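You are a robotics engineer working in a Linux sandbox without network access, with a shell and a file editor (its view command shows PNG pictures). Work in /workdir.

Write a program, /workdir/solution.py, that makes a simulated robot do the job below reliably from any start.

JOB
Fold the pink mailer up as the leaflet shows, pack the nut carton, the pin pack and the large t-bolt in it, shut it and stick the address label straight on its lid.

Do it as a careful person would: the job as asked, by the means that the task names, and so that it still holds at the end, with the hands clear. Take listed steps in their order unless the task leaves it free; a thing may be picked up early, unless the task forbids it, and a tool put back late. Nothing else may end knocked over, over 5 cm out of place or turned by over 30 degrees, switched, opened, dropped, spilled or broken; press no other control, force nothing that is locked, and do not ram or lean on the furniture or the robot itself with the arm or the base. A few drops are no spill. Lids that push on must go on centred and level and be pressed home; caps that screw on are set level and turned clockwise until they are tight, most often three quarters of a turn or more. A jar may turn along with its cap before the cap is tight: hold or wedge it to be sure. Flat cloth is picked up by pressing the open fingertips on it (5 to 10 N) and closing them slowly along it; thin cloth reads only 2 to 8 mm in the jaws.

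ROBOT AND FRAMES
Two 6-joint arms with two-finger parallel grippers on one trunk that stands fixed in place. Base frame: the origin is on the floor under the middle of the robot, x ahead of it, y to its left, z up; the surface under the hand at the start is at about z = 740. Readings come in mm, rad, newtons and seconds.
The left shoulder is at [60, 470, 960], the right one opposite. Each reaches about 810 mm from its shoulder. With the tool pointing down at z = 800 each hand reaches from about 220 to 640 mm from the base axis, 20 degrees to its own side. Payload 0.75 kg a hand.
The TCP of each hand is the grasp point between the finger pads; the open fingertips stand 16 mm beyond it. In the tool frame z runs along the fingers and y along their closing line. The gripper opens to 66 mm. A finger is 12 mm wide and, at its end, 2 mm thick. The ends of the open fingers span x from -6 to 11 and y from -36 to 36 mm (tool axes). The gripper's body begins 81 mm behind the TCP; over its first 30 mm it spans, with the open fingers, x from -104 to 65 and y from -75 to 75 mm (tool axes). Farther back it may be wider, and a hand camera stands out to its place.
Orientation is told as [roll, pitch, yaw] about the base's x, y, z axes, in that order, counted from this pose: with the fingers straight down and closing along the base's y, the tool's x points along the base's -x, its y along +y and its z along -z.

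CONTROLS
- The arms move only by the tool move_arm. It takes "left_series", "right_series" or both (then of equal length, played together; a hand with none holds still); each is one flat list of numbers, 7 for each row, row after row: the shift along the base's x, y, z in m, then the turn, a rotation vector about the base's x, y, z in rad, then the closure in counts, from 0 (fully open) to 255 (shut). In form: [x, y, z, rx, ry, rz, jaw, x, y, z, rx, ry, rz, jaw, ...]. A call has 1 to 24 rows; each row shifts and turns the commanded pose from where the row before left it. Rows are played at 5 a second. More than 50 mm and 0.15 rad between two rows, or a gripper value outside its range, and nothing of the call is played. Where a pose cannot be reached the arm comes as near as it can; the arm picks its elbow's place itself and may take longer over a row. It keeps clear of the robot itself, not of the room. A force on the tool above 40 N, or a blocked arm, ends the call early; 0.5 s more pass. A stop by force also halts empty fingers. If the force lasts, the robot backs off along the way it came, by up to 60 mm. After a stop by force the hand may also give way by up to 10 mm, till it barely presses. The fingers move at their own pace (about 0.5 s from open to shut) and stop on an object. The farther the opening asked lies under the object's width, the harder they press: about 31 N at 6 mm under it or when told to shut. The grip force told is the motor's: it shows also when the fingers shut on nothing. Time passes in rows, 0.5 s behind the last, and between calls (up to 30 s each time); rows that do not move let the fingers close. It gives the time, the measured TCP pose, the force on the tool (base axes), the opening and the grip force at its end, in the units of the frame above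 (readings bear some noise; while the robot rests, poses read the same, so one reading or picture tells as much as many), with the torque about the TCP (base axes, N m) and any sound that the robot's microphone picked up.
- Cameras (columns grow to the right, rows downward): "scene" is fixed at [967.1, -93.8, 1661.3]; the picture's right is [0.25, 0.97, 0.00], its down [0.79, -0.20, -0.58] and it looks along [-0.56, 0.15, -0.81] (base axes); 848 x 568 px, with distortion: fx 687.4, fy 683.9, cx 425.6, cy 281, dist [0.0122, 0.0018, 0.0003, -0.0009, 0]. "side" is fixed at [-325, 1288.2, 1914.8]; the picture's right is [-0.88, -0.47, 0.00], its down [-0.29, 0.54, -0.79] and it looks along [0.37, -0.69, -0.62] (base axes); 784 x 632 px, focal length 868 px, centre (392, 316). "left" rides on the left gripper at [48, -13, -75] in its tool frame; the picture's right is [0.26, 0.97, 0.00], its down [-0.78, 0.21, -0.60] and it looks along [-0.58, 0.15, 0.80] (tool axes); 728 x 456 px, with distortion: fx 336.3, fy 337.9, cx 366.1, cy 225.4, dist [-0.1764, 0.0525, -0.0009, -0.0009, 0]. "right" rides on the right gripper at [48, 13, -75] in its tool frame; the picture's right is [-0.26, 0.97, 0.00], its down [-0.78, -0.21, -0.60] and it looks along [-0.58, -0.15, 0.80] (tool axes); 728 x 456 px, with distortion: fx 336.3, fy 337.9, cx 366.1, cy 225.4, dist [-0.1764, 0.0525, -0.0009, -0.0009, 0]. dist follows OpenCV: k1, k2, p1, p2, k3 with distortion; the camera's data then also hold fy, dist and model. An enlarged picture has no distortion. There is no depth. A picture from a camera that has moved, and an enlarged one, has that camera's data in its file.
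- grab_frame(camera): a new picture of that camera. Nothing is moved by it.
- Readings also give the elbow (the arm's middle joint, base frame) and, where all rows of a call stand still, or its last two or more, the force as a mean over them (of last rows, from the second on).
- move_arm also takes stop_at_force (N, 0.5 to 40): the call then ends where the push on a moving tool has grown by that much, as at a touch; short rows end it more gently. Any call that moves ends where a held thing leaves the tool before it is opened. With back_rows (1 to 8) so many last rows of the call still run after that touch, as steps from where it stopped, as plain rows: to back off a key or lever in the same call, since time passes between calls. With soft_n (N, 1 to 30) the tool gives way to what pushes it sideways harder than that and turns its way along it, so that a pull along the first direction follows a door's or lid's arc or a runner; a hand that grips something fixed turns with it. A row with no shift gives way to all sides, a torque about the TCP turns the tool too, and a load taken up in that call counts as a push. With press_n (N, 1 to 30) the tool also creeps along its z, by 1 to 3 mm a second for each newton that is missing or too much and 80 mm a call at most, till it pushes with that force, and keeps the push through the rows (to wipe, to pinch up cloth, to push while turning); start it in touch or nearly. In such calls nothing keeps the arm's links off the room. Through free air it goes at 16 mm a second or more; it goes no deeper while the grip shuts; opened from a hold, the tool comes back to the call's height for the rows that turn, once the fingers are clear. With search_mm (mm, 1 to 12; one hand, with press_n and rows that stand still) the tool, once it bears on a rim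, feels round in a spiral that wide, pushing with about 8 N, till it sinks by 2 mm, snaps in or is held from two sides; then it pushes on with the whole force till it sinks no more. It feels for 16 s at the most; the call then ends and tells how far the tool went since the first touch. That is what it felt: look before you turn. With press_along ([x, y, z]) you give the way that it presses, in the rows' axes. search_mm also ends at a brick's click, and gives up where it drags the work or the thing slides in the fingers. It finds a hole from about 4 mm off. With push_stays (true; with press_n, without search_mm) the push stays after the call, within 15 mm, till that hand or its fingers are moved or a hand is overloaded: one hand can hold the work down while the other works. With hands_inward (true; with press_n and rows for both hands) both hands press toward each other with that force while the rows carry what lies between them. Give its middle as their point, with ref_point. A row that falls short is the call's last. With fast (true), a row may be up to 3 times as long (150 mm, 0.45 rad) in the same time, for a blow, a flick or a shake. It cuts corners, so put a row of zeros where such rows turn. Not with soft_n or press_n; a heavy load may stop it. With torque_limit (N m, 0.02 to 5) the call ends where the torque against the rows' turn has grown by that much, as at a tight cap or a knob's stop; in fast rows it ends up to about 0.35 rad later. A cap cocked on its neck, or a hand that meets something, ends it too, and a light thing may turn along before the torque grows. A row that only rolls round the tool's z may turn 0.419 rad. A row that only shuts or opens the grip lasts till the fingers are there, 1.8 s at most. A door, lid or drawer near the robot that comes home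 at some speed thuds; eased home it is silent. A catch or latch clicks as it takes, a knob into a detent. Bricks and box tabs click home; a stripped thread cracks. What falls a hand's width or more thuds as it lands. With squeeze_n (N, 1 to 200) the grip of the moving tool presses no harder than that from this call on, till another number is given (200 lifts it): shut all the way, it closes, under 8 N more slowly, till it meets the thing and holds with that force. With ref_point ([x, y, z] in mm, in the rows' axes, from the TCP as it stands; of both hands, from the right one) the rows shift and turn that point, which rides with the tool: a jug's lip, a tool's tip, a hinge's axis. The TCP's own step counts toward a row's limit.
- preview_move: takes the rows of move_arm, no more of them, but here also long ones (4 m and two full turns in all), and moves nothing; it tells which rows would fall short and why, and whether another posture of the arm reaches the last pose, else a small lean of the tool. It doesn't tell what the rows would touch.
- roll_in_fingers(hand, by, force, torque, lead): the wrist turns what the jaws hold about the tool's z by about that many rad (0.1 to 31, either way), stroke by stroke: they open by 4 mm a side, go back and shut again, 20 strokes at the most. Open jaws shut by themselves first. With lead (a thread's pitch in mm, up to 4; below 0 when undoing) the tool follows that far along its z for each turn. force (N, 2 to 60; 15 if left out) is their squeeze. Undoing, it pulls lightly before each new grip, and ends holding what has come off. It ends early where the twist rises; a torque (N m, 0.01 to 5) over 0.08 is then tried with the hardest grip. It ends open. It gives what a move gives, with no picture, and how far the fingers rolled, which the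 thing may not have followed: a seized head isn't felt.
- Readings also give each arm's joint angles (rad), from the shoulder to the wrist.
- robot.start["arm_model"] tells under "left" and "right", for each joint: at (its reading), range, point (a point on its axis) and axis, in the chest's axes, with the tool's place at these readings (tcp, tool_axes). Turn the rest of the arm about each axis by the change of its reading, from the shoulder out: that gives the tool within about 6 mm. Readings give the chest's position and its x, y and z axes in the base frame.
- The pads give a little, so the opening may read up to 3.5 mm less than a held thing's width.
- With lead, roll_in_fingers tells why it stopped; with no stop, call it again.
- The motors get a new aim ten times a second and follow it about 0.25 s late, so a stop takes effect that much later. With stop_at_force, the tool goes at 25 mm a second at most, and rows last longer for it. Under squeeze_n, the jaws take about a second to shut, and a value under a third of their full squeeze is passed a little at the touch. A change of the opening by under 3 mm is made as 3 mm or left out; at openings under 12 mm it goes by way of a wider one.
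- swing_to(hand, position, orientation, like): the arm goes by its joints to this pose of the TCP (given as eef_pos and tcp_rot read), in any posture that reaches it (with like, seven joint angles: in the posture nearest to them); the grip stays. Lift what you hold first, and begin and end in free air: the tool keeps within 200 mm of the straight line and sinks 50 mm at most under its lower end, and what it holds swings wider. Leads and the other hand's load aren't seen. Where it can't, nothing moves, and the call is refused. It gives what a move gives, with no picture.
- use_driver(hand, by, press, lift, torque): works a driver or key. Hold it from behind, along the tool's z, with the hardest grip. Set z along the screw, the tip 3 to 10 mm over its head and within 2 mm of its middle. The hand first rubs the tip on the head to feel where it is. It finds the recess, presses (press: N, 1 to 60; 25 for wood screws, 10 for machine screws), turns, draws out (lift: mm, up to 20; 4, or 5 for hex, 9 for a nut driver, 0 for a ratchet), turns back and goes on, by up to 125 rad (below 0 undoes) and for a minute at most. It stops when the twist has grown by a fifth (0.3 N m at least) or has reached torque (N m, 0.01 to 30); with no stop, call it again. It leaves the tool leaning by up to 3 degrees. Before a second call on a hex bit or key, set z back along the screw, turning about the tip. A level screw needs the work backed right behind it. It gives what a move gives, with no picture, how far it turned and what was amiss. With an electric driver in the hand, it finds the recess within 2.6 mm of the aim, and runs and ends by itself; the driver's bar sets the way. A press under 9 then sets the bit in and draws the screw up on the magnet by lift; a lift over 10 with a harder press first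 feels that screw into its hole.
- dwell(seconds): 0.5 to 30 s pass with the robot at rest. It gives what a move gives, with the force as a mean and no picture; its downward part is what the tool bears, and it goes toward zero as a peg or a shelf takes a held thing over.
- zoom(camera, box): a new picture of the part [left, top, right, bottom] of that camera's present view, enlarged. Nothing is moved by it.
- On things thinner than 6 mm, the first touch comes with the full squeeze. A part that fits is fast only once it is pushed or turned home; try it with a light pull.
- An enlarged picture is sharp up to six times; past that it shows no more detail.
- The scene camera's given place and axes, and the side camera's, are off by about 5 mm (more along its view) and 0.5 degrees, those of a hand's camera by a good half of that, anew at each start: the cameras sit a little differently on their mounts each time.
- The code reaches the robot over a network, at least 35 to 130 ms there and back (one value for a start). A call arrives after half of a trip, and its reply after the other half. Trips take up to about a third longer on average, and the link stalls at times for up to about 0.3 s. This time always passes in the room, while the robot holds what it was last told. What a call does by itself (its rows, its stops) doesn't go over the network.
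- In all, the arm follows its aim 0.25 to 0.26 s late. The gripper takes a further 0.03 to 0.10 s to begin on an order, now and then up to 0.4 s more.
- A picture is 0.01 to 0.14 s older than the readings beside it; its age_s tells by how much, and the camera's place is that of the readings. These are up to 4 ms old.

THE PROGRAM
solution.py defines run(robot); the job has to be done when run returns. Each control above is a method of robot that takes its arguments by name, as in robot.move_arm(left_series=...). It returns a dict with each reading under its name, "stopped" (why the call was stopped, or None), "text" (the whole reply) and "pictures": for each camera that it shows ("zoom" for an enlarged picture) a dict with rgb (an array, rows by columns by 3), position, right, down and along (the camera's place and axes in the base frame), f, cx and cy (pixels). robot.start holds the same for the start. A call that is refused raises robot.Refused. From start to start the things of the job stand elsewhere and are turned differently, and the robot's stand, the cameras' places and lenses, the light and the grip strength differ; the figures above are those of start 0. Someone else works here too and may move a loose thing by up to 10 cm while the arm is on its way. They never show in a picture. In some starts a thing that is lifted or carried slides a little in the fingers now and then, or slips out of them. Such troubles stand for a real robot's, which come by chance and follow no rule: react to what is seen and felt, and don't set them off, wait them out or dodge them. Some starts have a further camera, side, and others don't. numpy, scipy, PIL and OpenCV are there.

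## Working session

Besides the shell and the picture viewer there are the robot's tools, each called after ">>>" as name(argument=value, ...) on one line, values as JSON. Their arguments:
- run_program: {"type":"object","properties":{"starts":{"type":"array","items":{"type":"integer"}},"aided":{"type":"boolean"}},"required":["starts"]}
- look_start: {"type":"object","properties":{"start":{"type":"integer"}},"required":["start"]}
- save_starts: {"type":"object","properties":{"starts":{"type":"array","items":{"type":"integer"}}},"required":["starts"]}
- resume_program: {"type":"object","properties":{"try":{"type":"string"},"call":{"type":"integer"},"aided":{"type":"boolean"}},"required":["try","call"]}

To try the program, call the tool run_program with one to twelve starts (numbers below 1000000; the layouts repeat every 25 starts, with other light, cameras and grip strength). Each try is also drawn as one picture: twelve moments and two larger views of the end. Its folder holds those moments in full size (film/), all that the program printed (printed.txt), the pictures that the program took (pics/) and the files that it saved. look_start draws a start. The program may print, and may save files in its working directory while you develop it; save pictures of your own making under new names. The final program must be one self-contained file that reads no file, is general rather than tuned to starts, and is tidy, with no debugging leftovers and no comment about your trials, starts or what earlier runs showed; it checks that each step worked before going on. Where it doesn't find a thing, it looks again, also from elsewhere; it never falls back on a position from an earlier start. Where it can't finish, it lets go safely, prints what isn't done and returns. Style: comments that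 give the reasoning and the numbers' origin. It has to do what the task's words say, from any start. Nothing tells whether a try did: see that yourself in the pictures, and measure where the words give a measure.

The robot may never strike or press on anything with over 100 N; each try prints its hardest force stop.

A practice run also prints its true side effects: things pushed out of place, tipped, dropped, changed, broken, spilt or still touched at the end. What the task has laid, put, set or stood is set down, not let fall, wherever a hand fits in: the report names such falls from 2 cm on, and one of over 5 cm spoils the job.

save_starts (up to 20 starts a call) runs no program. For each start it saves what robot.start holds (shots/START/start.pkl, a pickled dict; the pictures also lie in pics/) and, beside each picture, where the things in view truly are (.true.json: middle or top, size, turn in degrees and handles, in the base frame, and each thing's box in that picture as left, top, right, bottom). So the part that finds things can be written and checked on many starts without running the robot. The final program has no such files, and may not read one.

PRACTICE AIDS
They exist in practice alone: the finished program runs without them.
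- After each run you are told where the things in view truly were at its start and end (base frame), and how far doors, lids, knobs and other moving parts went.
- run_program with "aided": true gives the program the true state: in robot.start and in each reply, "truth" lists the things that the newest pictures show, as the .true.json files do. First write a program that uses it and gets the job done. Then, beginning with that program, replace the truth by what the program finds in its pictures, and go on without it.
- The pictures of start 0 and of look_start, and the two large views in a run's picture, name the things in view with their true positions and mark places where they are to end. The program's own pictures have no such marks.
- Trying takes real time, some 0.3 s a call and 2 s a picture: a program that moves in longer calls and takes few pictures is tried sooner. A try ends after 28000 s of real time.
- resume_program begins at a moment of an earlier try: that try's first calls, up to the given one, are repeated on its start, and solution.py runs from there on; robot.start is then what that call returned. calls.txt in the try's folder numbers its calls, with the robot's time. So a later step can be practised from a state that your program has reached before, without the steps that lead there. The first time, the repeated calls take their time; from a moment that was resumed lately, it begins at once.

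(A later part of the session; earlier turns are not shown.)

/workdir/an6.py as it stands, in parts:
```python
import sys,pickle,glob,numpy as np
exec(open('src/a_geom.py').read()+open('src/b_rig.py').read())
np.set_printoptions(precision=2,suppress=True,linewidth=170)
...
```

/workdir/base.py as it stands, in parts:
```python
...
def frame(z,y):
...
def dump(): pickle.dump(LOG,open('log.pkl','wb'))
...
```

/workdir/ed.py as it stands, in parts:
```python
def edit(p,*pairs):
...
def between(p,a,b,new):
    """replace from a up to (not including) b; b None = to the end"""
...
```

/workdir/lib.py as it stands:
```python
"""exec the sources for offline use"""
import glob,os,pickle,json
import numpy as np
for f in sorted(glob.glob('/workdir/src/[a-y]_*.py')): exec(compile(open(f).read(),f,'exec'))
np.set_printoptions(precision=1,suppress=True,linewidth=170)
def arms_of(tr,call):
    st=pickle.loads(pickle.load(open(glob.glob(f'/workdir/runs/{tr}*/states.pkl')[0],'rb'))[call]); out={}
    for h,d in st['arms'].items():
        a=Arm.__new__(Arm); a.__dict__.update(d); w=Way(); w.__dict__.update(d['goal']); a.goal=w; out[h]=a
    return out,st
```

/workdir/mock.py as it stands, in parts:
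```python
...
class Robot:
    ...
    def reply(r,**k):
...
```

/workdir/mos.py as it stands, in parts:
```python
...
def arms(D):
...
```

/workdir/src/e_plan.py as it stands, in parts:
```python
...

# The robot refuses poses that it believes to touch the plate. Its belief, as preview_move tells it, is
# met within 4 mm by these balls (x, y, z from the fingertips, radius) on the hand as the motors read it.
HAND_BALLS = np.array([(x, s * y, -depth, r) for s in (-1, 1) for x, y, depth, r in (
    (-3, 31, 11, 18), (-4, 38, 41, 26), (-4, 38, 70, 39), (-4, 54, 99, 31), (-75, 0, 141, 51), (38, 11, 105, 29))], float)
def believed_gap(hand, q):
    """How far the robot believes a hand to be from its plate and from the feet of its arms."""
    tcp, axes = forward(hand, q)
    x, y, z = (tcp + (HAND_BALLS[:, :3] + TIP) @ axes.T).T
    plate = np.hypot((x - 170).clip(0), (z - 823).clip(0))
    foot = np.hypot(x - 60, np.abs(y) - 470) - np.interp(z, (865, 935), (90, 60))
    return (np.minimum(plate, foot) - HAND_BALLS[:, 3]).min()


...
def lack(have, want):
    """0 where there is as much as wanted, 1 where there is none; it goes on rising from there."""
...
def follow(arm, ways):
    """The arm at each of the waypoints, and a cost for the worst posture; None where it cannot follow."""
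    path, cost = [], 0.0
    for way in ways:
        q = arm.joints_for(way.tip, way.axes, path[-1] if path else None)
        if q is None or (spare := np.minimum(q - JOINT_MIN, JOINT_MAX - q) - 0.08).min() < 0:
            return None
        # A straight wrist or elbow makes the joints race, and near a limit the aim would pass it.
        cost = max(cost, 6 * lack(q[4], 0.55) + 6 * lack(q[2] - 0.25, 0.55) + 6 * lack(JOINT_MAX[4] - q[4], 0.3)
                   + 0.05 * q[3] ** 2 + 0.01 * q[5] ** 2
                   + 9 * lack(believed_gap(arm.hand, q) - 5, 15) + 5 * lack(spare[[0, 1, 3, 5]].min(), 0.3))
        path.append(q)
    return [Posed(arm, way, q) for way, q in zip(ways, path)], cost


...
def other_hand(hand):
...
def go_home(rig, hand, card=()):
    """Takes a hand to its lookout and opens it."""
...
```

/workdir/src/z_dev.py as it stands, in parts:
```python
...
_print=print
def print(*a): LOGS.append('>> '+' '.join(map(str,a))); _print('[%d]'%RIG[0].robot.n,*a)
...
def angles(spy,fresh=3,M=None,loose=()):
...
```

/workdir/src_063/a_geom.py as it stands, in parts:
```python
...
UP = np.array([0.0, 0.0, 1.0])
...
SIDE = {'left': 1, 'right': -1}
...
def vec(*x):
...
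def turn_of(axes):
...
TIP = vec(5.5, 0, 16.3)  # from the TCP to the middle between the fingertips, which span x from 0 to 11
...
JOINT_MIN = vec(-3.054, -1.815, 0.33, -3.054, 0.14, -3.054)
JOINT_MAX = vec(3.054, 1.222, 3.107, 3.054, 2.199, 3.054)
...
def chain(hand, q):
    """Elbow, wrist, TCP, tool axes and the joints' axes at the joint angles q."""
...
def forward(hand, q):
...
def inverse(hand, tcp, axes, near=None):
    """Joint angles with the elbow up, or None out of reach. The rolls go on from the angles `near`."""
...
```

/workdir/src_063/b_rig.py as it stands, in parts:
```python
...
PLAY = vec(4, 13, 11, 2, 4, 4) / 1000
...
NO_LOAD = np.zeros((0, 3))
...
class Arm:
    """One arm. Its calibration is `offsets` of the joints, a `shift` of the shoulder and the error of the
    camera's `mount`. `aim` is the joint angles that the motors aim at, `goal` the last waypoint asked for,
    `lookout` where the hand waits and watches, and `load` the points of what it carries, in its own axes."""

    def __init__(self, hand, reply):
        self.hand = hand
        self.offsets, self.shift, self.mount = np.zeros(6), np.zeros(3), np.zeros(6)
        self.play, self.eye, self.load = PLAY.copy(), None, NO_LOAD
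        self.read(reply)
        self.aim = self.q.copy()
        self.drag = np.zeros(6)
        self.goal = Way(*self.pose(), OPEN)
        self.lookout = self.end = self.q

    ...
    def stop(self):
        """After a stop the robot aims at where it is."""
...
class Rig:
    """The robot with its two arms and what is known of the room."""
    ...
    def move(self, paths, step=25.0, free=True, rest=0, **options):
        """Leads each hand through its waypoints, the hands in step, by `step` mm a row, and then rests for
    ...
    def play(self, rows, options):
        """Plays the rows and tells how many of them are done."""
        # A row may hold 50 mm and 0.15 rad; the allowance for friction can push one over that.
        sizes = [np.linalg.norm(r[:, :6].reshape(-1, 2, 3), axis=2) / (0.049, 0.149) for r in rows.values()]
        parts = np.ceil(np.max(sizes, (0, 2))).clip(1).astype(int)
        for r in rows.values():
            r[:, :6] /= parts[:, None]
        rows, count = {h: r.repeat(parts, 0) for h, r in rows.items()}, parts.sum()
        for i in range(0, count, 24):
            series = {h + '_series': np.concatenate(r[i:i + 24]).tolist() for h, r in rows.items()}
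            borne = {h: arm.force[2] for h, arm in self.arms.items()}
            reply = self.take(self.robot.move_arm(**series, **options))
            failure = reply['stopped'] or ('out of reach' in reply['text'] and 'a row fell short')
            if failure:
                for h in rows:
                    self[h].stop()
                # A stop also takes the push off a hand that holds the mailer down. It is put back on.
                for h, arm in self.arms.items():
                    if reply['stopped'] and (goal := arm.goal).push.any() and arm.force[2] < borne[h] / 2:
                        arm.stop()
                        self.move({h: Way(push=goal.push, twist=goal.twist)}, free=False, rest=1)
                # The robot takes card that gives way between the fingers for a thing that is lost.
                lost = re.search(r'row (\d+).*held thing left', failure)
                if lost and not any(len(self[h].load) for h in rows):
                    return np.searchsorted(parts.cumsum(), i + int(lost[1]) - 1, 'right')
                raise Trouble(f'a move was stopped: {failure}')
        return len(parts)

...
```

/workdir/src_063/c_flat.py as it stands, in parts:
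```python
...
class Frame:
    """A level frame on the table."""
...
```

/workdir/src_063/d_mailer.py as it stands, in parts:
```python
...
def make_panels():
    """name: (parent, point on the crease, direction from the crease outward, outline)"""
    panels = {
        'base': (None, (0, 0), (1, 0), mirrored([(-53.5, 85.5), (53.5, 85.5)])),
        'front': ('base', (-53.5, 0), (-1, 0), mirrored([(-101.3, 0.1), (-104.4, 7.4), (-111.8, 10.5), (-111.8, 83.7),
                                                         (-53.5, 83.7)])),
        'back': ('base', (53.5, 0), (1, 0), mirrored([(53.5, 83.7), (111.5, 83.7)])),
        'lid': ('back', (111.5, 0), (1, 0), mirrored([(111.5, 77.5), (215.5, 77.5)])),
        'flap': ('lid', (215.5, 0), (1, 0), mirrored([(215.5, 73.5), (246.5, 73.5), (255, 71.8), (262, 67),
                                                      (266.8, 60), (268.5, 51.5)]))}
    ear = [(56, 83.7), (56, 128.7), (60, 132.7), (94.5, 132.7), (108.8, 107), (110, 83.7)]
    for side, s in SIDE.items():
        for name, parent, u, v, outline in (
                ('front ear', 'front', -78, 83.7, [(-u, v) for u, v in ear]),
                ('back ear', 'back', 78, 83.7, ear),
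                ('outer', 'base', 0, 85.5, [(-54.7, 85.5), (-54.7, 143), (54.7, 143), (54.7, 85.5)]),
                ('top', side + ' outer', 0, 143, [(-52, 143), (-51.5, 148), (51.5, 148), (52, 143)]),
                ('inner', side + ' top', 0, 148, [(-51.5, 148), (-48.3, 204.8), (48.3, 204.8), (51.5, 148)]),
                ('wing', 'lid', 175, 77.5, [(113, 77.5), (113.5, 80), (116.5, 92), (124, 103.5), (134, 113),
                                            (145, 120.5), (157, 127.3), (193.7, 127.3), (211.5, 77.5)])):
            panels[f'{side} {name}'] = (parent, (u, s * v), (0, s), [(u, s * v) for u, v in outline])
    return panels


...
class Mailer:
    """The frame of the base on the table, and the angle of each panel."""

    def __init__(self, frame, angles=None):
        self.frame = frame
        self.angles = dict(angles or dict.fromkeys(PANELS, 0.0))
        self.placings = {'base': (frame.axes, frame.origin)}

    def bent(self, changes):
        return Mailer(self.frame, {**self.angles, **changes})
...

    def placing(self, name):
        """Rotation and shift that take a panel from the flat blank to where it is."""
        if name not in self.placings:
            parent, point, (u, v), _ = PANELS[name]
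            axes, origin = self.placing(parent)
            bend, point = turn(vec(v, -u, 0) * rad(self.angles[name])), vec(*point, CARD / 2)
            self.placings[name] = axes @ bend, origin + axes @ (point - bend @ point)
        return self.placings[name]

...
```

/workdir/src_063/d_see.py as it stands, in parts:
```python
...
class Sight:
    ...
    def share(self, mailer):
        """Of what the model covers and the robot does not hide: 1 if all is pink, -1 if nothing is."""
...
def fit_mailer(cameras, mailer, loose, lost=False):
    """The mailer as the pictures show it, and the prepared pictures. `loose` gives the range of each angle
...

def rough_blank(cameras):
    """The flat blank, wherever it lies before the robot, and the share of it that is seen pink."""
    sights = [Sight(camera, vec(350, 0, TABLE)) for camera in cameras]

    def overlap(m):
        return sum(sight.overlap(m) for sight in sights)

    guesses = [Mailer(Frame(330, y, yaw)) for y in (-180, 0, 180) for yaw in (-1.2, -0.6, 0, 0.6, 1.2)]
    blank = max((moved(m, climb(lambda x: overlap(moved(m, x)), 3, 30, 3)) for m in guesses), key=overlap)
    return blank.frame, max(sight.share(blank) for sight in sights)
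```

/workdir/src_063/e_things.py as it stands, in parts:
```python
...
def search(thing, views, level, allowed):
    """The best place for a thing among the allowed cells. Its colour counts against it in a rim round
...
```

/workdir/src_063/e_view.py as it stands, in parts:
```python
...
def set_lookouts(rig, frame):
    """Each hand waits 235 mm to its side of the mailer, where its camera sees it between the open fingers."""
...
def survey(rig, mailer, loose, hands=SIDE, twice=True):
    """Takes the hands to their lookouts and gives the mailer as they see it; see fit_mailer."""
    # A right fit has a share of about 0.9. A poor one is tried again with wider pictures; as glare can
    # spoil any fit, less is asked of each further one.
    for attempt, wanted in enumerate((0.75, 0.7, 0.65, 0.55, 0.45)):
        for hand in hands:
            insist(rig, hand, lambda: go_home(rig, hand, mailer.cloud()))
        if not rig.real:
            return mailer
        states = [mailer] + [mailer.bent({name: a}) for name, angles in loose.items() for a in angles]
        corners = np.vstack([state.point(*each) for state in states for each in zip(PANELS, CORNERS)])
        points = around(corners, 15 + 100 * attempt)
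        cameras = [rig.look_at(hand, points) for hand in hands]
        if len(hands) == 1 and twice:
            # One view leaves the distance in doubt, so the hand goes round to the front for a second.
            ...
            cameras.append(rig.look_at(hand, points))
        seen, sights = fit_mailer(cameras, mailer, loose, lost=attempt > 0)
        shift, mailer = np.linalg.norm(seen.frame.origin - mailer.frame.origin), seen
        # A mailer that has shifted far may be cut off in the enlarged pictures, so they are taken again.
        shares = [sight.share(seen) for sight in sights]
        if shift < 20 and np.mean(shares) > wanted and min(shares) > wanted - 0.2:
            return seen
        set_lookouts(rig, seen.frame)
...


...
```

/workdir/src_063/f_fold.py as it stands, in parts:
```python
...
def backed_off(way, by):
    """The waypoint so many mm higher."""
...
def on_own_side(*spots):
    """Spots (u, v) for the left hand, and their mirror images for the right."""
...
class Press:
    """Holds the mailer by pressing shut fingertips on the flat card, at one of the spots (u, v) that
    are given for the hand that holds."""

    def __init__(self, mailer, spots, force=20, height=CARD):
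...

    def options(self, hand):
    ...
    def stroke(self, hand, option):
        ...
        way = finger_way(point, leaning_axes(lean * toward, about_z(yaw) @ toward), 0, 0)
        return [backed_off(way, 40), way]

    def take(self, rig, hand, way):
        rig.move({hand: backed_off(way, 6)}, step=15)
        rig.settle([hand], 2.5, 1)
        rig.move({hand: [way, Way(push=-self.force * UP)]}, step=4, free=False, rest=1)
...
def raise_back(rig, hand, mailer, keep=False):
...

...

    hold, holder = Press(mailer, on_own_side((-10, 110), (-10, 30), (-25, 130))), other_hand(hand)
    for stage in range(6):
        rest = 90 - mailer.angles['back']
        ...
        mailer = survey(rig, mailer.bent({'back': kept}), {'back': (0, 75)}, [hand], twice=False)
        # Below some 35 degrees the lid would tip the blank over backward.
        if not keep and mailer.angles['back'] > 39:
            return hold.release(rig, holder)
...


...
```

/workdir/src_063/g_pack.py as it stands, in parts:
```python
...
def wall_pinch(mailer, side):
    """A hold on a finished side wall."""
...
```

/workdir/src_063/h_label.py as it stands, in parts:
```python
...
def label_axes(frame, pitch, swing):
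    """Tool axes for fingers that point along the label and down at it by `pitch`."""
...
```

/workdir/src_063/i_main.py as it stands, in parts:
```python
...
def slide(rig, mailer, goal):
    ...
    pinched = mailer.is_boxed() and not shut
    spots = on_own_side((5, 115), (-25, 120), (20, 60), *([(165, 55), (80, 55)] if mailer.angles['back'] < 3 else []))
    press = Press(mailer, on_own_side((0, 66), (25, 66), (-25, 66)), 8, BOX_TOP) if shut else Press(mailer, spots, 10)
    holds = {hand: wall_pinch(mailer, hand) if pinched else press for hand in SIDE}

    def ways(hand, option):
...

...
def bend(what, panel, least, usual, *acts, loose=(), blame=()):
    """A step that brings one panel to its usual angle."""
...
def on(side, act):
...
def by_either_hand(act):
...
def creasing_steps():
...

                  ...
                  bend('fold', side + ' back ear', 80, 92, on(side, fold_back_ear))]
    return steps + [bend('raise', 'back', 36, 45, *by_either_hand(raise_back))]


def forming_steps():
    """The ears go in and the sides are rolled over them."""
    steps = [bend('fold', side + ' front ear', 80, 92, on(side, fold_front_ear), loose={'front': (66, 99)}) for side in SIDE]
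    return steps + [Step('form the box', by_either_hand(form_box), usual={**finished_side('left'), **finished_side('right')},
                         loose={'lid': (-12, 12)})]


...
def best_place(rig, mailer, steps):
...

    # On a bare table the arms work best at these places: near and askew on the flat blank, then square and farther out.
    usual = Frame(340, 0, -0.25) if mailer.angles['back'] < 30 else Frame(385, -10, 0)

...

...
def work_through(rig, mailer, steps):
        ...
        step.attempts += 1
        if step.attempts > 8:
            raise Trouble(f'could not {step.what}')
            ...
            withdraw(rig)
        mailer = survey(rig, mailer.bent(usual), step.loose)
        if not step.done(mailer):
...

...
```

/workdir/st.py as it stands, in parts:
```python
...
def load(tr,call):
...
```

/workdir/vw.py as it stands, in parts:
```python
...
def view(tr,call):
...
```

```bash
cd /workdir && cat > e51.py <<'EOF'
def _exp(robot):
    rig=Rig(robot); rng=np.random.default_rng(5); out=[]
    def row(p0,a0,p1,a1,j): return [*((p1-p0)/1000),*turn_of(a1@a0.T),j]
    def ok(h,p,a,m=.1):
        q=inverse(h,p,a); return q is not None and (q>JOINT_MIN+m).all() and (q<JOINT_MAX-m).all() and q[4]>.4 and abs(q[3])<2.3 and abs(q[5])<2.6
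    set_lookouts(rig,Frame(360,0,0)); go_home(rig,'right'); go_home(rig,'left')
    def lead(h,p,a,j):
        q0=rig[h].q; q1=inverse(h,p+60*UP,a); P=[forward(h,x) for x in np.linspace(q0,q1,8)]+[(p,a)]
        return sum((row(*u,*v,j) for u,v in zip(P,P[1:])),[])
    n=0
    while n<260:
        h='right'; p=vec(440,rng.uniform(-540,-330),rng.uniform(825,845)); j=float(rng.choice([60,255])); d=vec(-170,0,0)
        a=label_axes(Frame(0,0,rng.uniform(-.7,.9)),rng.uniform(.7,1.4),(rng.uniform(-.5,.5),rng.choice([1,-1])))
        if not(ok(h,p,a) and ok(h,p+.6*d,a) and ok(h,p+60*UP,a)): continue
        n+=1; r=robot._r.preview_move(right_series=lead(h,p,a,j)+row(p,a,p+d,a,j)); out.append(('plate',h,p,a,j,d,r['text']))
        if n<3: _print(r['text'][:400])
    pickle.dump(out,open('prev.pkl','wb'))
DEV['run']=_exp
EOF
./build.sh "$(cat e51.py)"
```

```text
(no output)
```

>>> run_program(starts=[6], aided=true)

```text
start 6: the program ran to its end; ended at 40 s after 262 calls; force stops 0; side effects: none; picture: runs/065_start6/film.png
truly, at the start (base frame, mm): pink mailer middle [299.0, -116.0, 741.0], turned -93.0 degrees; nut carton middle [310.0, 271.0, 760.0], turned 4.0 degrees; pink mailer inside top [303.0, -117.0, 742.0], turned -93.0 degrees; pin pack middle [241.0, 263.0, 761.0], turned 4.0 degrees; large t-bolt middle [380.0, 276.0, 760.0], turned 4.0 degrees; address label middle [338.0, -461.0, 815.0], turned -51.0 degrees; pink mailer back wall middle [381.0, -121.0, 741.0], turned to -0.0 degrees (shut 90.0, open 0.0); pink mailer lid middle [463.0, -126.0, 741.0], turned to -0.0 degrees (shut 90.0, open 0.0); pink mailer right back ear middle [373.0, -228.0, 741.0], turned to 0.0 degrees (shut 90.0, open 0.0); pink mailer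 right lid wing middle [458.0, -225.0, 741.0], turned to 0.0 degrees (shut 90.0, open 0.0); pink mailer left inner wall middle [309.0, 60.0, 741.0], turned to 0.0 degrees (shut 90.0, open 0.0); pink mailer left wall top middle [308.0, 30.0, 741.0], turned to 0.0 degrees (shut 90.0, open 0.0); pink mailer right outer wall middle [292.0, -231.0, 741.0], turned to -0.0 degrees (shut 90.0, open 0.0); pink mailer left back ear middle [386.0, -14.0, 741.0], turned to 0.0 degrees (shut 90.0, open 0.0); pink mailer left lid wing middle [470.0, -27.0, 741.0], turned to 0.0 degrees (shut 90.0, open 0.0); pink mailer left outer wall middle [306.0, -2.0, 741.0], turned to -0.0 degrees (shut 90.0, open 0.0)
truly, at the end (base frame, mm): pink mailer middle [299.0, -116.0, 741.0], turned -93.0 degrees; nut carton middle [310.0, 271.0, 760.0], turned 4.0 degrees; pink mailer inside top [303.0, -117.0, 742.0], turned -93.0 degrees; pin pack middle [241.0, 263.0, 761.0], turned 4.0 degrees; large t-bolt middle [380.0, 276.0, 760.0], turned 4.0 degrees; address label middle [338.0, -461.0, 815.0], turned -51.0 degrees; sample board middle [310.0, 271.0, 749.0], turned 4.0 degrees; pink mailer right outer wall middle [292.0, -231.0, 741.0], turned to -0.0 degrees (shut 90.0, open 0.0); pink mailer right wall top middle [290.0, -262.0, 741.0], turned to 0.0 degrees (shut 90.0, open 0.0); pink mailer right back ear middle [373.0, -228.0, 741.0], turned to 0.0 degrees (shut 90.0, open 0.0); pink mailer right inner wall middle [288.0, -293.0, 741.0], turned to 0.0 degrees (shut 90.0, open 0.0); pink mailer right front ear middle [212.0, -218.0, 741.0], turned to -0.0 degrees (shut 90.0, open 0.0); pink mailer back wall middle [381.0, -121.0, 741.0], turned to -0.0 degrees (shut 90.0, open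 0.0); pink mailer right lid wing middle [458.0, -225.0, 741.0], turned to 0.0 degrees (shut 90.0, open 0.0); label feeder middle [372.0, -433.0, 777.0], turned -51.0 degrees; pink mailer left inner wall middle [309.0, 60.0, 741.0], turned to 0.0 degrees (shut 90.0, open 0.0)
truly, parts that move: pink mailer back wall turns from 90 (shut) to 0 (open) degrees: -0 at the start, -0 to -0 on the way, -0 at the end; pink mailer lid turns from 90 (shut) to 0 (open) degrees: -0 at the start, -0 to -0 on the way, -0 at the end; pink mailer right back ear turns from 90 (shut) to 0 (open) degrees: 0 at the start, 0 to 0 on the way, 0 at the end; pink mailer right lid wing turns from 90 (shut) to 0 (open) degrees: 0 at the start, 0 to 0 on the way, 0 at the end; pink mailer left inner wall turns from 90 (shut) to 0 (open) degrees: 0 at the start, 0 to 0 on the way, 0 at the end; pink mailer left wall top turns from 90 (shut) to 0 (open) degrees: 0 at the start, 0 to 0 on the way, 0 at the end; pink mailer right outer wall turns from 90 (shut) to 0 (open) degrees: -0 at the start, -0 to -0 on the way, -0 at the end; pink mailer left back ear turns from 90 (shut) to 0 (open) degrees: 0 at the start, 0 to 0 on the way, 0 at the end
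every row is in reach
every row is in reach
end: call 2 t 8 cpu 1 retries [] last None
```

```bash
cd /workdir; cat > an_prev.py <<'EOF'
from lib import *
import re,collections
D=pickle.load(open('runs/065_start6/prev.pkl','rb')); print(collections.Counter(re.sub(r'[\d.]+','#',d[-1])[:130] for d in D).most_common(6))
R=[]
for _,h,p,a,j,d,t in D:
    m=re.search(r"row (\d+)[^;]*robot's body; short by ([\d.]+)",t)
    if m and m[1]=='9':
        e=p+d*(1-float(m[2])/170); q=inverse(h,e,a)
        if q is not None: R.append((q,e,a,j))
print(len(R))
for q,e,a,j in sorted(R,key=lambda r:-believed_gap('right',r[0]))[::max(len(R)//30,1)]:
    b=e+(HAND_BALLS[:,:3]+TIP)@a.T; el,w=chain('right',q)[:2]
    print('%3d'%believed_gap('right',q),'q2 %.2f q4 %.1f'%(q[2],q[4]),'bracket',b[4].round(),'cam',b[5].round(),'wrist',w.round())
EOF
python an_prev.py
```

```text
[('every row is in reach', 231), ("right hand would fall short: row # (row #: the arm would meet the robot's body; short by # mm and # rad; no clear posture reaches ", 29)]
29
 24 q2 2.71 q4 0.8 bracket [ 197. -520.  909.] cam [ 293. -590.  904.] wrist [ 192. -604.  967.]
 18 q2 2.86 q4 0.6 bracket [ 210. -608.  916.] cam [ 215. -489.  914.] wrist [ 164. -562.  995.]
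 16 q2 2.99 q4 0.6 bracket [ 224. -501.  907.] cam [ 204. -384.  913.] wrist [ 162. -472.  983.]
 15 q2 2.95 q4 0.6 bracket [ 240. -405.  915.] cam [ 223. -523.  921.] wrist [ 169. -436.  983.]
 15 q2 2.76 q4 0.8 bracket [ 181. -399.  903.] cam [ 244. -298.  896.] wrist [ 154. -326.  969.]
 12 q2 2.77 q4 0.9 bracket [ 183. -401.  894.] cam [ 245. -300.  885.] wrist [ 150. -325.  954.]
 11 q2 2.86 q4 0.8 bracket [ 218. -322.  912.] cam [ 219. -440.  921.] wrist [ 151. -360.  978.]
 11 q2 2.82 q4 0.7 bracket [ 188. -417.  898.] cam [ 249. -315.  897.] wrist [ 158. -349.  968.]
 10 q2 2.93 q4 0.8 bracket [ 248. -553.  913.] cam [ 194. -448.  895.] wrist [ 164. -537.  969.]
 10 q2 2.93 q4 0.5 bracket [ 216. -551.  904.] cam [ 219. -432.  913.] wrist [ 171. -513.  988.]
  8 q2 2.92 q4 0.6 bracket [ 231. -355.  910.] cam [ 228. -474.  904.] wrist [ 165. -400.  974.]
  7 q2 2.96 q4 0.7 bracket [ 216. -352.  912.] cam [ 227. -470.  909.] wrist [ 150. -403.  972.]
  7 q2 2.82 q4 0.8 bracket [ 187. -455.  914.] cam [ 292. -510.  899.] wrist [ 198. -543.  966.]
  7 q2 2.71 q4 0.9 bracket [ 162. -387.  917.] cam [ 231. -293.  893.] wrist [ 142. -303.  972.]
  7 q2 2.92 q4 0.8 bracket [ 182. -430.  910.] cam [ 280. -498.  910.] wrist [ 176. -515.  967.]
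  6 q2 2.97 q4 0.8 bracket [ 238. -389.  911.] cam [ 207. -504.  908.] wrist [ 156. -413.  966.]
  5 q2 2.83 q4 0.8 bracket [ 186. -420.  892.] cam [ 243. -316.  886.] wrist [ 152. -348.  956.]
  5 q2 2.88 q4 0.8 bracket [ 250. -373.  897.] cam [ 214. -486.  906.] wrist [ 172. -389.  962.]
  5 q2 2.79 q4 0.8 bracket [ 169. -396.  911.] cam [ 218. -288.  898.] wrist [ 130. -323.  971.]
  3 q2 2.87 q4 0.8 bracket [ 209. -625.  897.] cam [ 207. -506.  898.] wrist [ 145. -583.  965.]
  2 q2 2.91 q4 0.7 bracket [ 228. -341.  915.] cam [ 214. -458.  901.] wrist [ 155. -383.  973.]
  2 q2 2.97 q4 0.7 bracket [ 231. -570.  908.] cam [ 204. -457.  881.] wrist [ 154. -529.  962.]
  1 q2 2.94 q4 0.7 bracket [ 176. -441.  918.] cam [ 267. -516.  907.] wrist [ 167. -527.  971.]
  0 q2 2.92 q4 0.9 bracket [ 212. -333.  888.] cam [ 230. -451.  900.] wrist [ 146. -380.  950.]
  0 q2 2.90 q4 0.8 bracket [ 194. -318.  887.] cam [ 231. -429.  910.] wrist [ 141. -367.  960.]
  0 q2 2.89 q4 0.8 bracket [ 186. -446.  893.] cam [ 249. -345.  888.] wrist [ 156. -373.  957.]
  0 q2 3.01 q4 0.8 bracket [ 236. -397.  915.] cam [ 200. -508.  891.] wrist [ 148. -425.  960.]
 -1 q2 2.92 q4 0.8 bracket [ 226. -594.  898.] cam [ 204. -478.  882.] wrist [ 151. -556.  956.]
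 -3 q2 2.85 q4 0.8 bracket [ 224. -628.  906.] cam [ 196. -516.  878.] wrist [ 145. -589.  958.]
```

```bash
cd /workdir && python - <<'EOF'
from ed import *
edit('e_plan.py',("np.interp(z, (865, 935), (90, 60))","np.interp(z, (865, 935), (102, 72))"),
('''# The robot refuses poses that it believes to touch the plate. Its belief, as preview_move tells it, is
# met within 4 mm by these balls (x, y, z from the fingertips, radius) on the hand as the motors read it.
''','''# The robot refuses poses in which it believes a hand to touch its body. That belief, as preview_move tells it,
# is met by these balls (x, y, depth from the fingertips, radius) on the hand as the motors read it: within
# 4 mm at the plate, and within 15 mm at the feet of the arms.
'''),
('''                   + 9 * lack(believed_gap(arm.hand, q) - 5, 15) + 5 * lack(spare[[0, 1, 3, 5]].min(), 0.3))
''','''                   + 9 * lack(believed_gap(arm.hand, q) - 5, 15) + 5 * lack(spare[[0, 1, 3, 5]].min(), 0.3)
                   + sum(4 * lack(np.abs(q - refused).max(), 0.4) for refused in arm.refused))
'''))
edit('b_rig.py',('''    `lookout` where the hand waits and watches, and `load` the points of what it carries, in its own axes."""
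''','''    `lookout` where the hand waits and watches, and `load` the points of what it carries, in its own axes.
    `refused` are the postures beyond which the robot would not go; later plans keep away from them."""
'''),
('''        self.play, self.eye, self.load = PLAY.copy(), None, NO_LOAD
''','''        self.play, self.eye, self.load, self.refused = PLAY.copy(), None, NO_LOAD, []
'''),
('''                for h in rows:
                    self[h].stop()
''','''                for h in rows:
                    self[h].stop()
                    if h + ' hand out of reach' in reply['text']:
                        self[h].refused.append(self[h].q)
'''))
# the tipped blank
edit('d_mailer.py',
('''    """name: (parent, point on the crease, direction from the crease outward, outline)"""
''','''    """name: (parent, point on the crease, direction from the crease outward, outline). The crease between
    base and back always lies on the table, and the angles of these two are counted from the table."""
'''),
("'base': (None, (0, 0), (1, 0),","'base': (None, (53.5, 0), (-1, 0),"),
("'back': ('base', (53.5, 0), (1, 0),","'back': (None, (53.5, 0), (1, 0),"),
('''    """The frame of the base on the table, and the angle of each panel."""''','''    """The frame of the base as it lies on the table, and the angle of each panel."""'''),
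("self.placings = {'base': (frame.axes, frame.origin)}","self.placings = {None: (frame.axes, frame.origin)}"),
('''    def placing(self, name):
''','''    def is_tipped(self):
        return self.angles['base'] > 0

    def tipped_over(self):
        """Until a side is closed, the blank can also rest on its back wall and lid, with its base in the
        air. This gives the other of the two states."""
        return self.bent({'base': self.angles['back'], 'back': self.angles['base']})

    def placing(self, name):
'''))
EOF
grep -n "class Sight" -A95 src/d_see.py | cut -d- -f2- | sed -n 1,98p; grep -n "\.mailer\b" src/g_pack.py | head; grep -n "^class " src/*.py
```

```text
40:class Sight:
    """A picture prepared for comparing with the model of the mailer. Scores are in mm of edge."""

    def __init__(self, camera, near):
        self.camera = camera = camera.plain()
        self.scale = camera.focal[0] / np.linalg.norm(near - camera.place)
        light, magenta, blue = colours(camera.rgb, 1.2).transpose(2, 0, 1)
        pink = np.clip((magenta - 0.19) / 0.08, -1, 1)
        # Where red is overexposed, only blue against green tells the card (0.05) from wood (-0.28), and less surely.
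        pink = np.where(camera.rgb[..., 0] > 248, np.maximum(pink, np.clip(((magenta + blue) / 2 + 0.08) / 0.08, -1, 0.5)), pink)
        # The robot is black, and what it hides counts neither way.
        self.free = camera.unhidden().astype(np.float32)
        self.pink = (pink * np.clip((light - 3.3) / 0.9, 0.15, 1) * self.free)[::2, ::2].copy()
        self.slopes = {}

    def excuse(self, points):
        """What is not pink within the hull of the points no longer counts."""
        within = cv2.fillConvexPoly(np.zeros(self.pink.shape, np.uint8), convex(self.camera.project(points) / 2), 1, shift=4)
        self.pink[(within > 0) & (self.pink < 0)] = 0

    def silhouette(self, mailer):
        """The pixels that the model covers, at half size."""
        mask = np.zeros(self.pink.shape, np.uint8)
        corners = self.camera.project(np.vstack([mailer.point(*each) for each in zip(PANELS, CORNERS)]))
        corners = np.round(8 * corners.clip(-3000, 3000)).astype(np.int32)
        for polygon in np.split(corners, np.cumsum([len(c) for c in CORNERS])[:-1]):
            cv2.fillPoly(mask, [polygon], 1, shift=4)
        return mask

    def overlap(self, mailer):
        """4 square millimetres of pink under the model weigh as much as 1 mm of edge."""
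        mask = self.silhouette(mailer)
        return cv2.mean(self.pink, mask)[0] * cv2.countNonZero(mask) / self.scale ** 2

    def share(self, mailer):
        """Of what the model covers and the robot does not hide: 1 if all is pink, -1 if nothing is."""
        under = self.pink[self.silhouette(mailer) > 0]
        return under.sum() / (np.abs(under).sum() + 50 * self.scale ** 2)

    def edges(self, mailer, blur):
        """For each piece of edge that is in sight: its length, how sharp an edge lies there (0 to 1), and
        its place and direction in the picture."""
        if blur not in self.slopes:
            c = colours(self.camera.rgb, max(blur * self.scale, 0.7)) * np.float32((1, 1.5, 0.7))
            self.slopes[blur] = [cv2.Sobel(c, -1, *d) * np.float32(max(blur * self.scale, 1) / 8) for d in ((1, 0), (0, 1))]
        axes, origin = map(np.array, zip(*map(mailer.placing, PANELS)))
        middle = origin[EDGE_PANEL] + np.einsum('nij,nj->ni', axes[EDGE_PANEL], EDGE_MIDDLE)
        half = np.einsum('nij,nj->ni', axes[EDGE_PANEL], EDGE_HALF)
        # A piece is hidden where its ray meets a panel on the way.
        eye = np.einsum('pi,pij->pj', self.camera.place - origin, axes)[:, None]
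        rays = (middle - self.camera.place) @ axes
        reach = (CARD / 2 - eye[..., 2]) / (rays[..., 2] + 1e-9)
        u, v = ((eye[..., k] + reach * rays[..., k] + shift).clip(0, 419).astype(int) for k, shift in ((0, 130.5), (1, 220.5)))
        hidden = ((PANEL_MAP[v, u] == np.arange(len(PANELS))[:, None]) & (reach < 0.9995)).any(0)
        pixels = self.camera.project(middle)
        along = self.camera.project(middle + half) - pixels
        length = np.linalg.norm(along, axis=1) + 1e-6
        c, s = (along / length[:, None]).T[..., None]
        dx, dy = (sample(slope, pixels[None])[0] for slope in self.slopes[blur])
        across, lengthwise = (((dy * c - dx * s) ** 2).sum(1), ((dx * c + dy * s) ** 2).sum(1))
        # Grain and texture change along a piece as much as across it; a true edge only across.
        sharp = np.sqrt(across) / (np.sqrt(across) + 3 * np.sqrt(lengthwise) + 0.08)
        shown = ~hidden & ~np.isnan(sharp) & (sample(self.free, pixels[None])[0] > 0)
        where = np.hstack([pixels / self.scale, 3 * (c * c - s * s), 6 * c * s])
        return 2 * length[shown] / self.scale, sharp[shown], where[shown]

    def score(self, mailer, blur, once=False):
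        """With `once`, pieces that fall on one another share their edge. Else a panel would gain by
        hiding edge-on behind another."""
        length, sharp, places = self.edges(mailer, blur)
        if once:
            length = length / ((1 - cdist(places, places) / 4).clip(0) @ length / 4).clip(1)
        return 0.25 * self.overlap(mailer) + length @ (sharp - 0.15)


def moved(mailer, x):
    """The mailer shifted by x[0] and x[1] and turned by x[2], which is in mm at a radius of 100 mm."""
    return Mailer(Frame(*(mailer.frame.origin[:2] + x[:2]), mailer.frame.yaw + x[2] / 100), mailer.angles)


def climb(score, count, step, fine):
    """Where a score of `count` numbers is highest, from zeros on."""
    simplex = step * np.vstack([np.zeros(count), np.eye(count)])
    return minimize(lambda x: -score(x), simplex[0], method='Nelder-Mead',
                    options=dict(initial_simplex=simplex, xatol=fine, fatol=np.inf, maxfev=40 * count)).x


def fit_mailer(cameras, mailer, loose, lost=False):
    """The mailer as the pictures show it, and the prepared pictures. `loose` gives the range of each angle
    that is not known. If it is `lost`, it is also looked for at other turns."""
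    sights = [Sight(camera, mailer.frame(0, 0, 40)) for camera in cameras]
    # The box may hold the items or bear the label.
    for sight in sights if mailer.is_boxed() else ():
        sight.excuse(mailer.frame(block_rims((-45, -66, 2), (45, 66, 59), 200)))

    def score(m, blur=1.6, once=True):
198:        self.mailer = mailer
206:        s, frame = SIDE[hand], self.mailer.frame
215:        rig.move({hand: Way(way.tip + self.mailer.frame.way(7, 0, 0))}, step=15)
220:        rig.move({hand: [Way(rig[hand].goal.tip + self.mailer.frame.way(15, 0, up)) for up in (0, 45)]}, step=15)
src/a_geom.py:138:class Camera:
src/b_rig.py:5:class Trouble(Exception):
src/b_rig.py:23:class Way:
src/b_rig.py:32:class Arm:
src/b_rig.py:110:class Rig:
src/b_rig.py:228:class Rehearsal(Rig):
src/c_flat.py:35:class Frame:
src/d_mailer.py:69:class Mailer:
src/d_see.py:40:class Sight:
src/e_plan.py:83:class Posed:
src/e_plan.py:135:class Choice:
src/e_plan.py:142:class Stroke:
src/e_things.py:11:class Thing:
src/e_things.py:22:class Item(Thing):
src/e_things.py:50:class View:
src/e_things.py:184:class Room:
src/f_fold.py:49:class Press:
src/f_fold.py:80:class Pinch:
src/f_fold.py:123:class Crease:
src/f_fold.py:419:class Side(Crease):
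src/g_pack.py:91:class LidPinch(Pinch):
src/g_pack.py:193:class Backstop:
src/i_main.py:89:class Step:
src/z_dev.py:5:class Spy:
src/z_dev.py:54:class Stop(Exception): pass
```

```bash
cd /workdir && python - <<'EOF'
from ed import *
between('d_mailer.py','    def is_tipped(self):','    def placing(self, name):','''    def is_tipped(self):
        """Till a side is closed, the blank can also rest on its back wall and lid, with its base in the air."""
        return self.angles['base'] > 0

    def upright(self):
        return self.bent({'base': 0, 'back': self.angles['back'] + self.angles['base']})

''')
edit('d_see.py',('''def rough_blank(cameras):
''','''def fit_either_way(cameras, mailer, loose, lost):
    """Fits the mailer upright and, if that is poor, as tipped over. Gives it with its share in each picture."""
    def fit(state, ranges):
        seen, sights = fit_mailer(cameras, state, ranges, lost)
        return seen, np.array([sight.share(seen) for sight in sights])

    mailer = mailer.upright()
    upright, back = fit(mailer, loose), mailer.angles['back']
    if upright[1].mean() > 0.85 or back > 70 or back < 10 and 'back' not in loose:
        return upright
    others = {name: angles for name, angles in loose.items() if name != 'back'}
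    tipped = fit(mailer.bent({'base': max(back, 21), 'back': 0}), {'base': (12, 60), **others})
    return tipped if tipped[1].mean() > upright[1].mean() + 0.1 else upright


def rough_blank(cameras):
'''))
edit('e_view.py',('''        seen, sights = fit_mailer(cameras, mailer, loose, lost=attempt > 0)
''','''        seen, shares = fit_either_way(cameras, mailer, loose, lost=attempt > 0)
'''),('''        shares = [sight.share(seen) for sight in sights]
        if shift < 20 and np.mean(shares) > wanted and min(shares) > wanted - 0.2:
''','''        if shift < 20 and shares.mean() > wanted and shares.min() > wanted - 0.2:
'''))
edit('f_fold.py',('''    are given for the hand that holds."""
''','''    are given for the hand that holds. Coming down, it also sets a tipped blank back on its base."""
'''),('''        return [backed_off(way, 40), way]

    def take(self, rig, hand, way):
        rig.move({hand: backed_off(way, 6)}, step=15)
''','''        return [backed_off(way, 95 if self.mailer.is_tipped() else 40), way]

    def take(self, rig, hand, way):
        rig.move({hand: backed_off(way, 6)}, step=6 if self.mailer.is_tipped() else 15)
'''),('''    hold, holder = Press(mailer, on_own_side((-10, 110), (-10, 30), (-25, 130))), other_hand(hand)
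''','''    spots = on_own_side((5, 115), (5, 130)) if mailer.is_tipped() else on_own_side((-10, 110), (-10, 30), (-25, 130))
    hold, holder, mailer = Press(mailer, spots), other_hand(hand), mailer.upright()
'''),('''        # Below some 35 degrees the lid would tip the blank over backward.
''','''        # By the balance of its panels, the blank tips over backward below 30 degrees, and up to 36 at a slight jolt.
'''))
edit('i_main.py',('''    spots = on_own_side((5, 115), (-25, 120), (20, 60), *([(165, 55), (80, 55)] if mailer.angles['back'] < 3 else []))
''','''    on_lid_too = [(165, 55), (80, 55)] if mailer.upright().angles['back'] < 3 else []
    spots = on_own_side((5, 115), (-25, 120), (20, 60), *on_lid_too)
'''),('''    holds = {hand: wall_pinch(mailer, hand) if pinched else press for hand in SIDE}
''','''    holds, mailer = {hand: wall_pinch(mailer, hand) if pinched else press for hand in SIDE}, mailer.upright()
'''),('''    return steps + [bend('raise', 'back', 36, 45, *by_either_hand(raise_back))]
''','''    return steps + [bend('lift', 'back', 36, 45, *by_either_hand(raise_back))]
'''),('''    """The ears go in and the sides are rolled over them."""
    steps = [bend('fold', side + ' front ear', 80, 92, on(side, fold_front_ear), loose={'front': (66, 99)}) for side in SIDE]
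''','''    """The ears go in and the sides are rolled over them. The front ears move weight toward the back, so the
    back wall has to stand a little higher first; that step also sets up a blank that has tipped over."""
    steps = [bend('raise', 'back', 40, 45, *by_either_hand(raise_back))]
    steps += [bend('fold', side + ' front ear', 80, 92, on(side, fold_front_ear), loose={'front': (66, 99)}) for side in SIDE]
'''),('''    # On a bare table the arms work best''','''    mailer = mailer.upright()
    # On a bare table the arms work best'''),
('step.attempts > 8','step.attempts > 12'),
('survey(rig, mailer.bent(usual), step.loose)','survey(rig, mailer.upright().bent(usual), step.loose)'))
EOF
cat vw.py; cat > t_tip.py <<'EOF'
from vw import *
import glob
for f in sorted(glob.glob('runs/063_start74/view_0[56]*.pkl')):
    c=int(f[-8:-4]); cams,M,loose,T=view('063_start74',c); t=time.time()
    if c==609 or c==610 or c==611 or c==612 or 1:
        S,sh=fit_either_way(cams,M,loose,False); print(c,M.frame.origin.round(),{k:round(M.angles[k]) for k in('back','front')},'->',S.frame.origin.round(1),round(np.degrees(S.frame.yaw),1),{k:round(S.angles[k]) for k in('base','back',*loose)},sh.round(2).tolist(),'%.1fs'%(time.time()-t))
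EOF
python t_tip.py
```

```text
"""stored survey views: vw.py TRY CALL [CALL..] draws them with the fit"""
from lib import *
import sys,time
TN={'front':'front wall','back':'back wall','lid':'lid','flap':'tuck flap'}
for _s in SIDE: TN.update({_s+' front ear':_s+' front ear',_s+' back ear':_s+' back ear',_s+' outer':_s+' outer wall',_s+' top':_s+' wall top',_s+' inner':_s+' inner wall',_s+' wing':_s+' lid wing'})
def fingers(c):
    # zooms keep the axes of the camera; the hand is told by the side on which the tool's x is level
    best=None
    for g in (1,-1):
        m=np.column_stack([unit((.26*g,.97,0)),unit((-.78,.21*g,-.6)),unit((-.58,.15*g,.8))]); R=c.axes@np.linalg.inv(m)
        if best is None or abs(R[2,1])<best[0]: best=abs(R[2,1]),Way(c.place+R@(TIP-vec(48,-13*g,-75)),R,OPEN)
    c.picture['fingers']=finger_solids(best[1])
def view(tr,call):
    D=pickle.load(open(f'/workdir/runs/{tr}/view_{int(call):04d}.pkl','rb')); T=D['truth']
    cams=[Camera(*c) for c in D['cams']]; [fingers(c) for c in cams if 'fingers' not in c.picture and c.place[2]<1400]; M=Mailer(Frame(*D['M'][0]),D['M'][1]); m=T['pink mailer']
    true=Mailer(Frame(*m['centre'][:2],rad(m['yaw']+90)),{k:(T[TN[k]]['now'] if TN.get(k) in T else 0) for k in PANELS})
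    return cams,M,D['loose'],true
def calls(tr): return sorted(int(f[-8:-4]) for f in glob.glob(f'/workdir/runs/{tr}/view_*.pkl'))
def draw(s,M):
    im=s.camera.rgb[...,::-1].copy()
    for n,c in zip(PANELS,CORNERS): cv2.polylines(im,[s.camera.project(M.point(n,c)).clip(-3000,3000).astype(np.int32)],True,(0,255,0),1)
    p=cv2.resize(np.uint8(127+127*s.pink),im.shape[1::-1]); return cv2.resize(np.hstack([im,np.dstack([p]*3)]),(820,257))
def pose(M): return '(%d %d %d)'%(*M.frame.origin[:2],np.degrees(M.frame.yaw))
if __name__=='__main__':
    ims=[]
    for a in sys.argv[1:]:
        tr,c=a.split(':'); cams,M,loose,T=view(tr,calls(tr)[int(c)] if c[0]=='-' else c); F,S=fit_mailer(cams,M,loose)
        print(a,'from',pose(M),'fit',pose(F),'true',pose(T),{k:(int(F.angles[k]),int(T.angles[k])) for k in PANELS if k in loose or abs(F.angles[k]-T.angles[k])>8},[round(float(s.share(F)),2) for s in S])
        ims.append(np.hstack([draw(s,F) for s in S[:2]]))
    cv2.imwrite('v/a.png',np.vstack(ims))Traceback (most recent call last):
  File "/workdir/t_tip.py", line 4, in <module>
    c=int(f[-8:-4]); cams,M,loose,T=view('063_start74',c); t=time.time()
                                    ~~~~^^^^^^^^^^^^^^^^^
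  File "/workdir/vw.py", line 15, in view
    cams=[Camera(*c) for c in D['cams']]; [fingers(c) for c in cams if 'fingers' not in c.picture and c.place[2]<1400]; M=Mailer(Frame(*D['M'][0]),D['M'][1]); m=T['pink mailer']
                                                                                                                                                                 ~^^^^^^^^^^^^^^^
KeyError: 'pink mailer'
```

```bash
cd /workdir && sed -i "s/m=T\['pink mailer'\]$/m=T.get('pink mailer',dict(centre=(0,0),yaw=0))/" vw.py && python t_tip.py
```

```text
506 [284. -59. 740.] {'back': 41, 'front': 90} -> [284.3 -60.2 740. ] 6.4 {'base': 0, 'back': 39} [0.97] 0.7s
513 [283. -60. 740.] {'back': 45, 'front': 90} -> [284.6 -59.9 740. ] 6.4 {'base': 0, 'back': 37} [0.97, 0.98] 2.5s
532 [ 327. -100.  740.] {'back': 37, 'front': 90} -> [327.6 -94.1 740. ] 24.8 {'base': 0, 'back': 37} [0.98, 0.97] 0.5s
551 [ 327. -100.  740.] {'back': 37, 'front': 90} -> [330.5 -97.2 740. ] 26.7 {'base': 0, 'back': 37} [0.98, 0.97] 0.5s
570 [ 370. -100.  740.] {'back': 37, 'front': 90} -> [370.9 -99.2 740. ] 28.2 {'base': 0, 'back': 37} [0.97, 0.97] 0.5s
592 [371. -99. 740.] {'back': 37, 'front': 90} -> [371.9 -99.3 740. ] 27.6 {'base': 0, 'back': 37, 'left front ear': 96, 'front': 80} [0.97, 0.96] 2.0s
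613 [372. -99. 740.] {'back': 37, 'front': 80} -> [ 357.9 -110.7  740. ] 32.8 {'base': 30, 'back': 0, 'right front ear': 91, 'front': 78} [0.96, 0.94] 4.5s
615 [389. -95. 740.] {'back': 37, 'front': 70} -> [ 358.  -110.8  740. ] 32.8 {'base': 31, 'back': 0, 'right front ear': 93, 'front': 79} [0.96, 0.95] 4.1s
617 [388. -97. 740.] {'back': 37, 'front': 71} -> [ 358.5 -110.8  740. ] 33.0 {'base': 30, 'back': 0, 'right front ear': 89, 'front': 77} [0.95, 0.94] 4.4s
619 [389. -96. 740.] {'back': 37, 'front': 66} -> [ 358.4 -110.8  740. ] 33.0 {'base': 30, 'back': 0, 'right front ear': 93, 'front': 78} [0.95, 0.94] 4.2s
621 [389. -96. 740.] {'back': 37, 'front': 66} -> [ 357.9 -111.7  740. ] 32.9 {'base': 30, 'back': 0, 'right front ear': 86, 'front': 81} [0.96, 0.93] 4.3s
```

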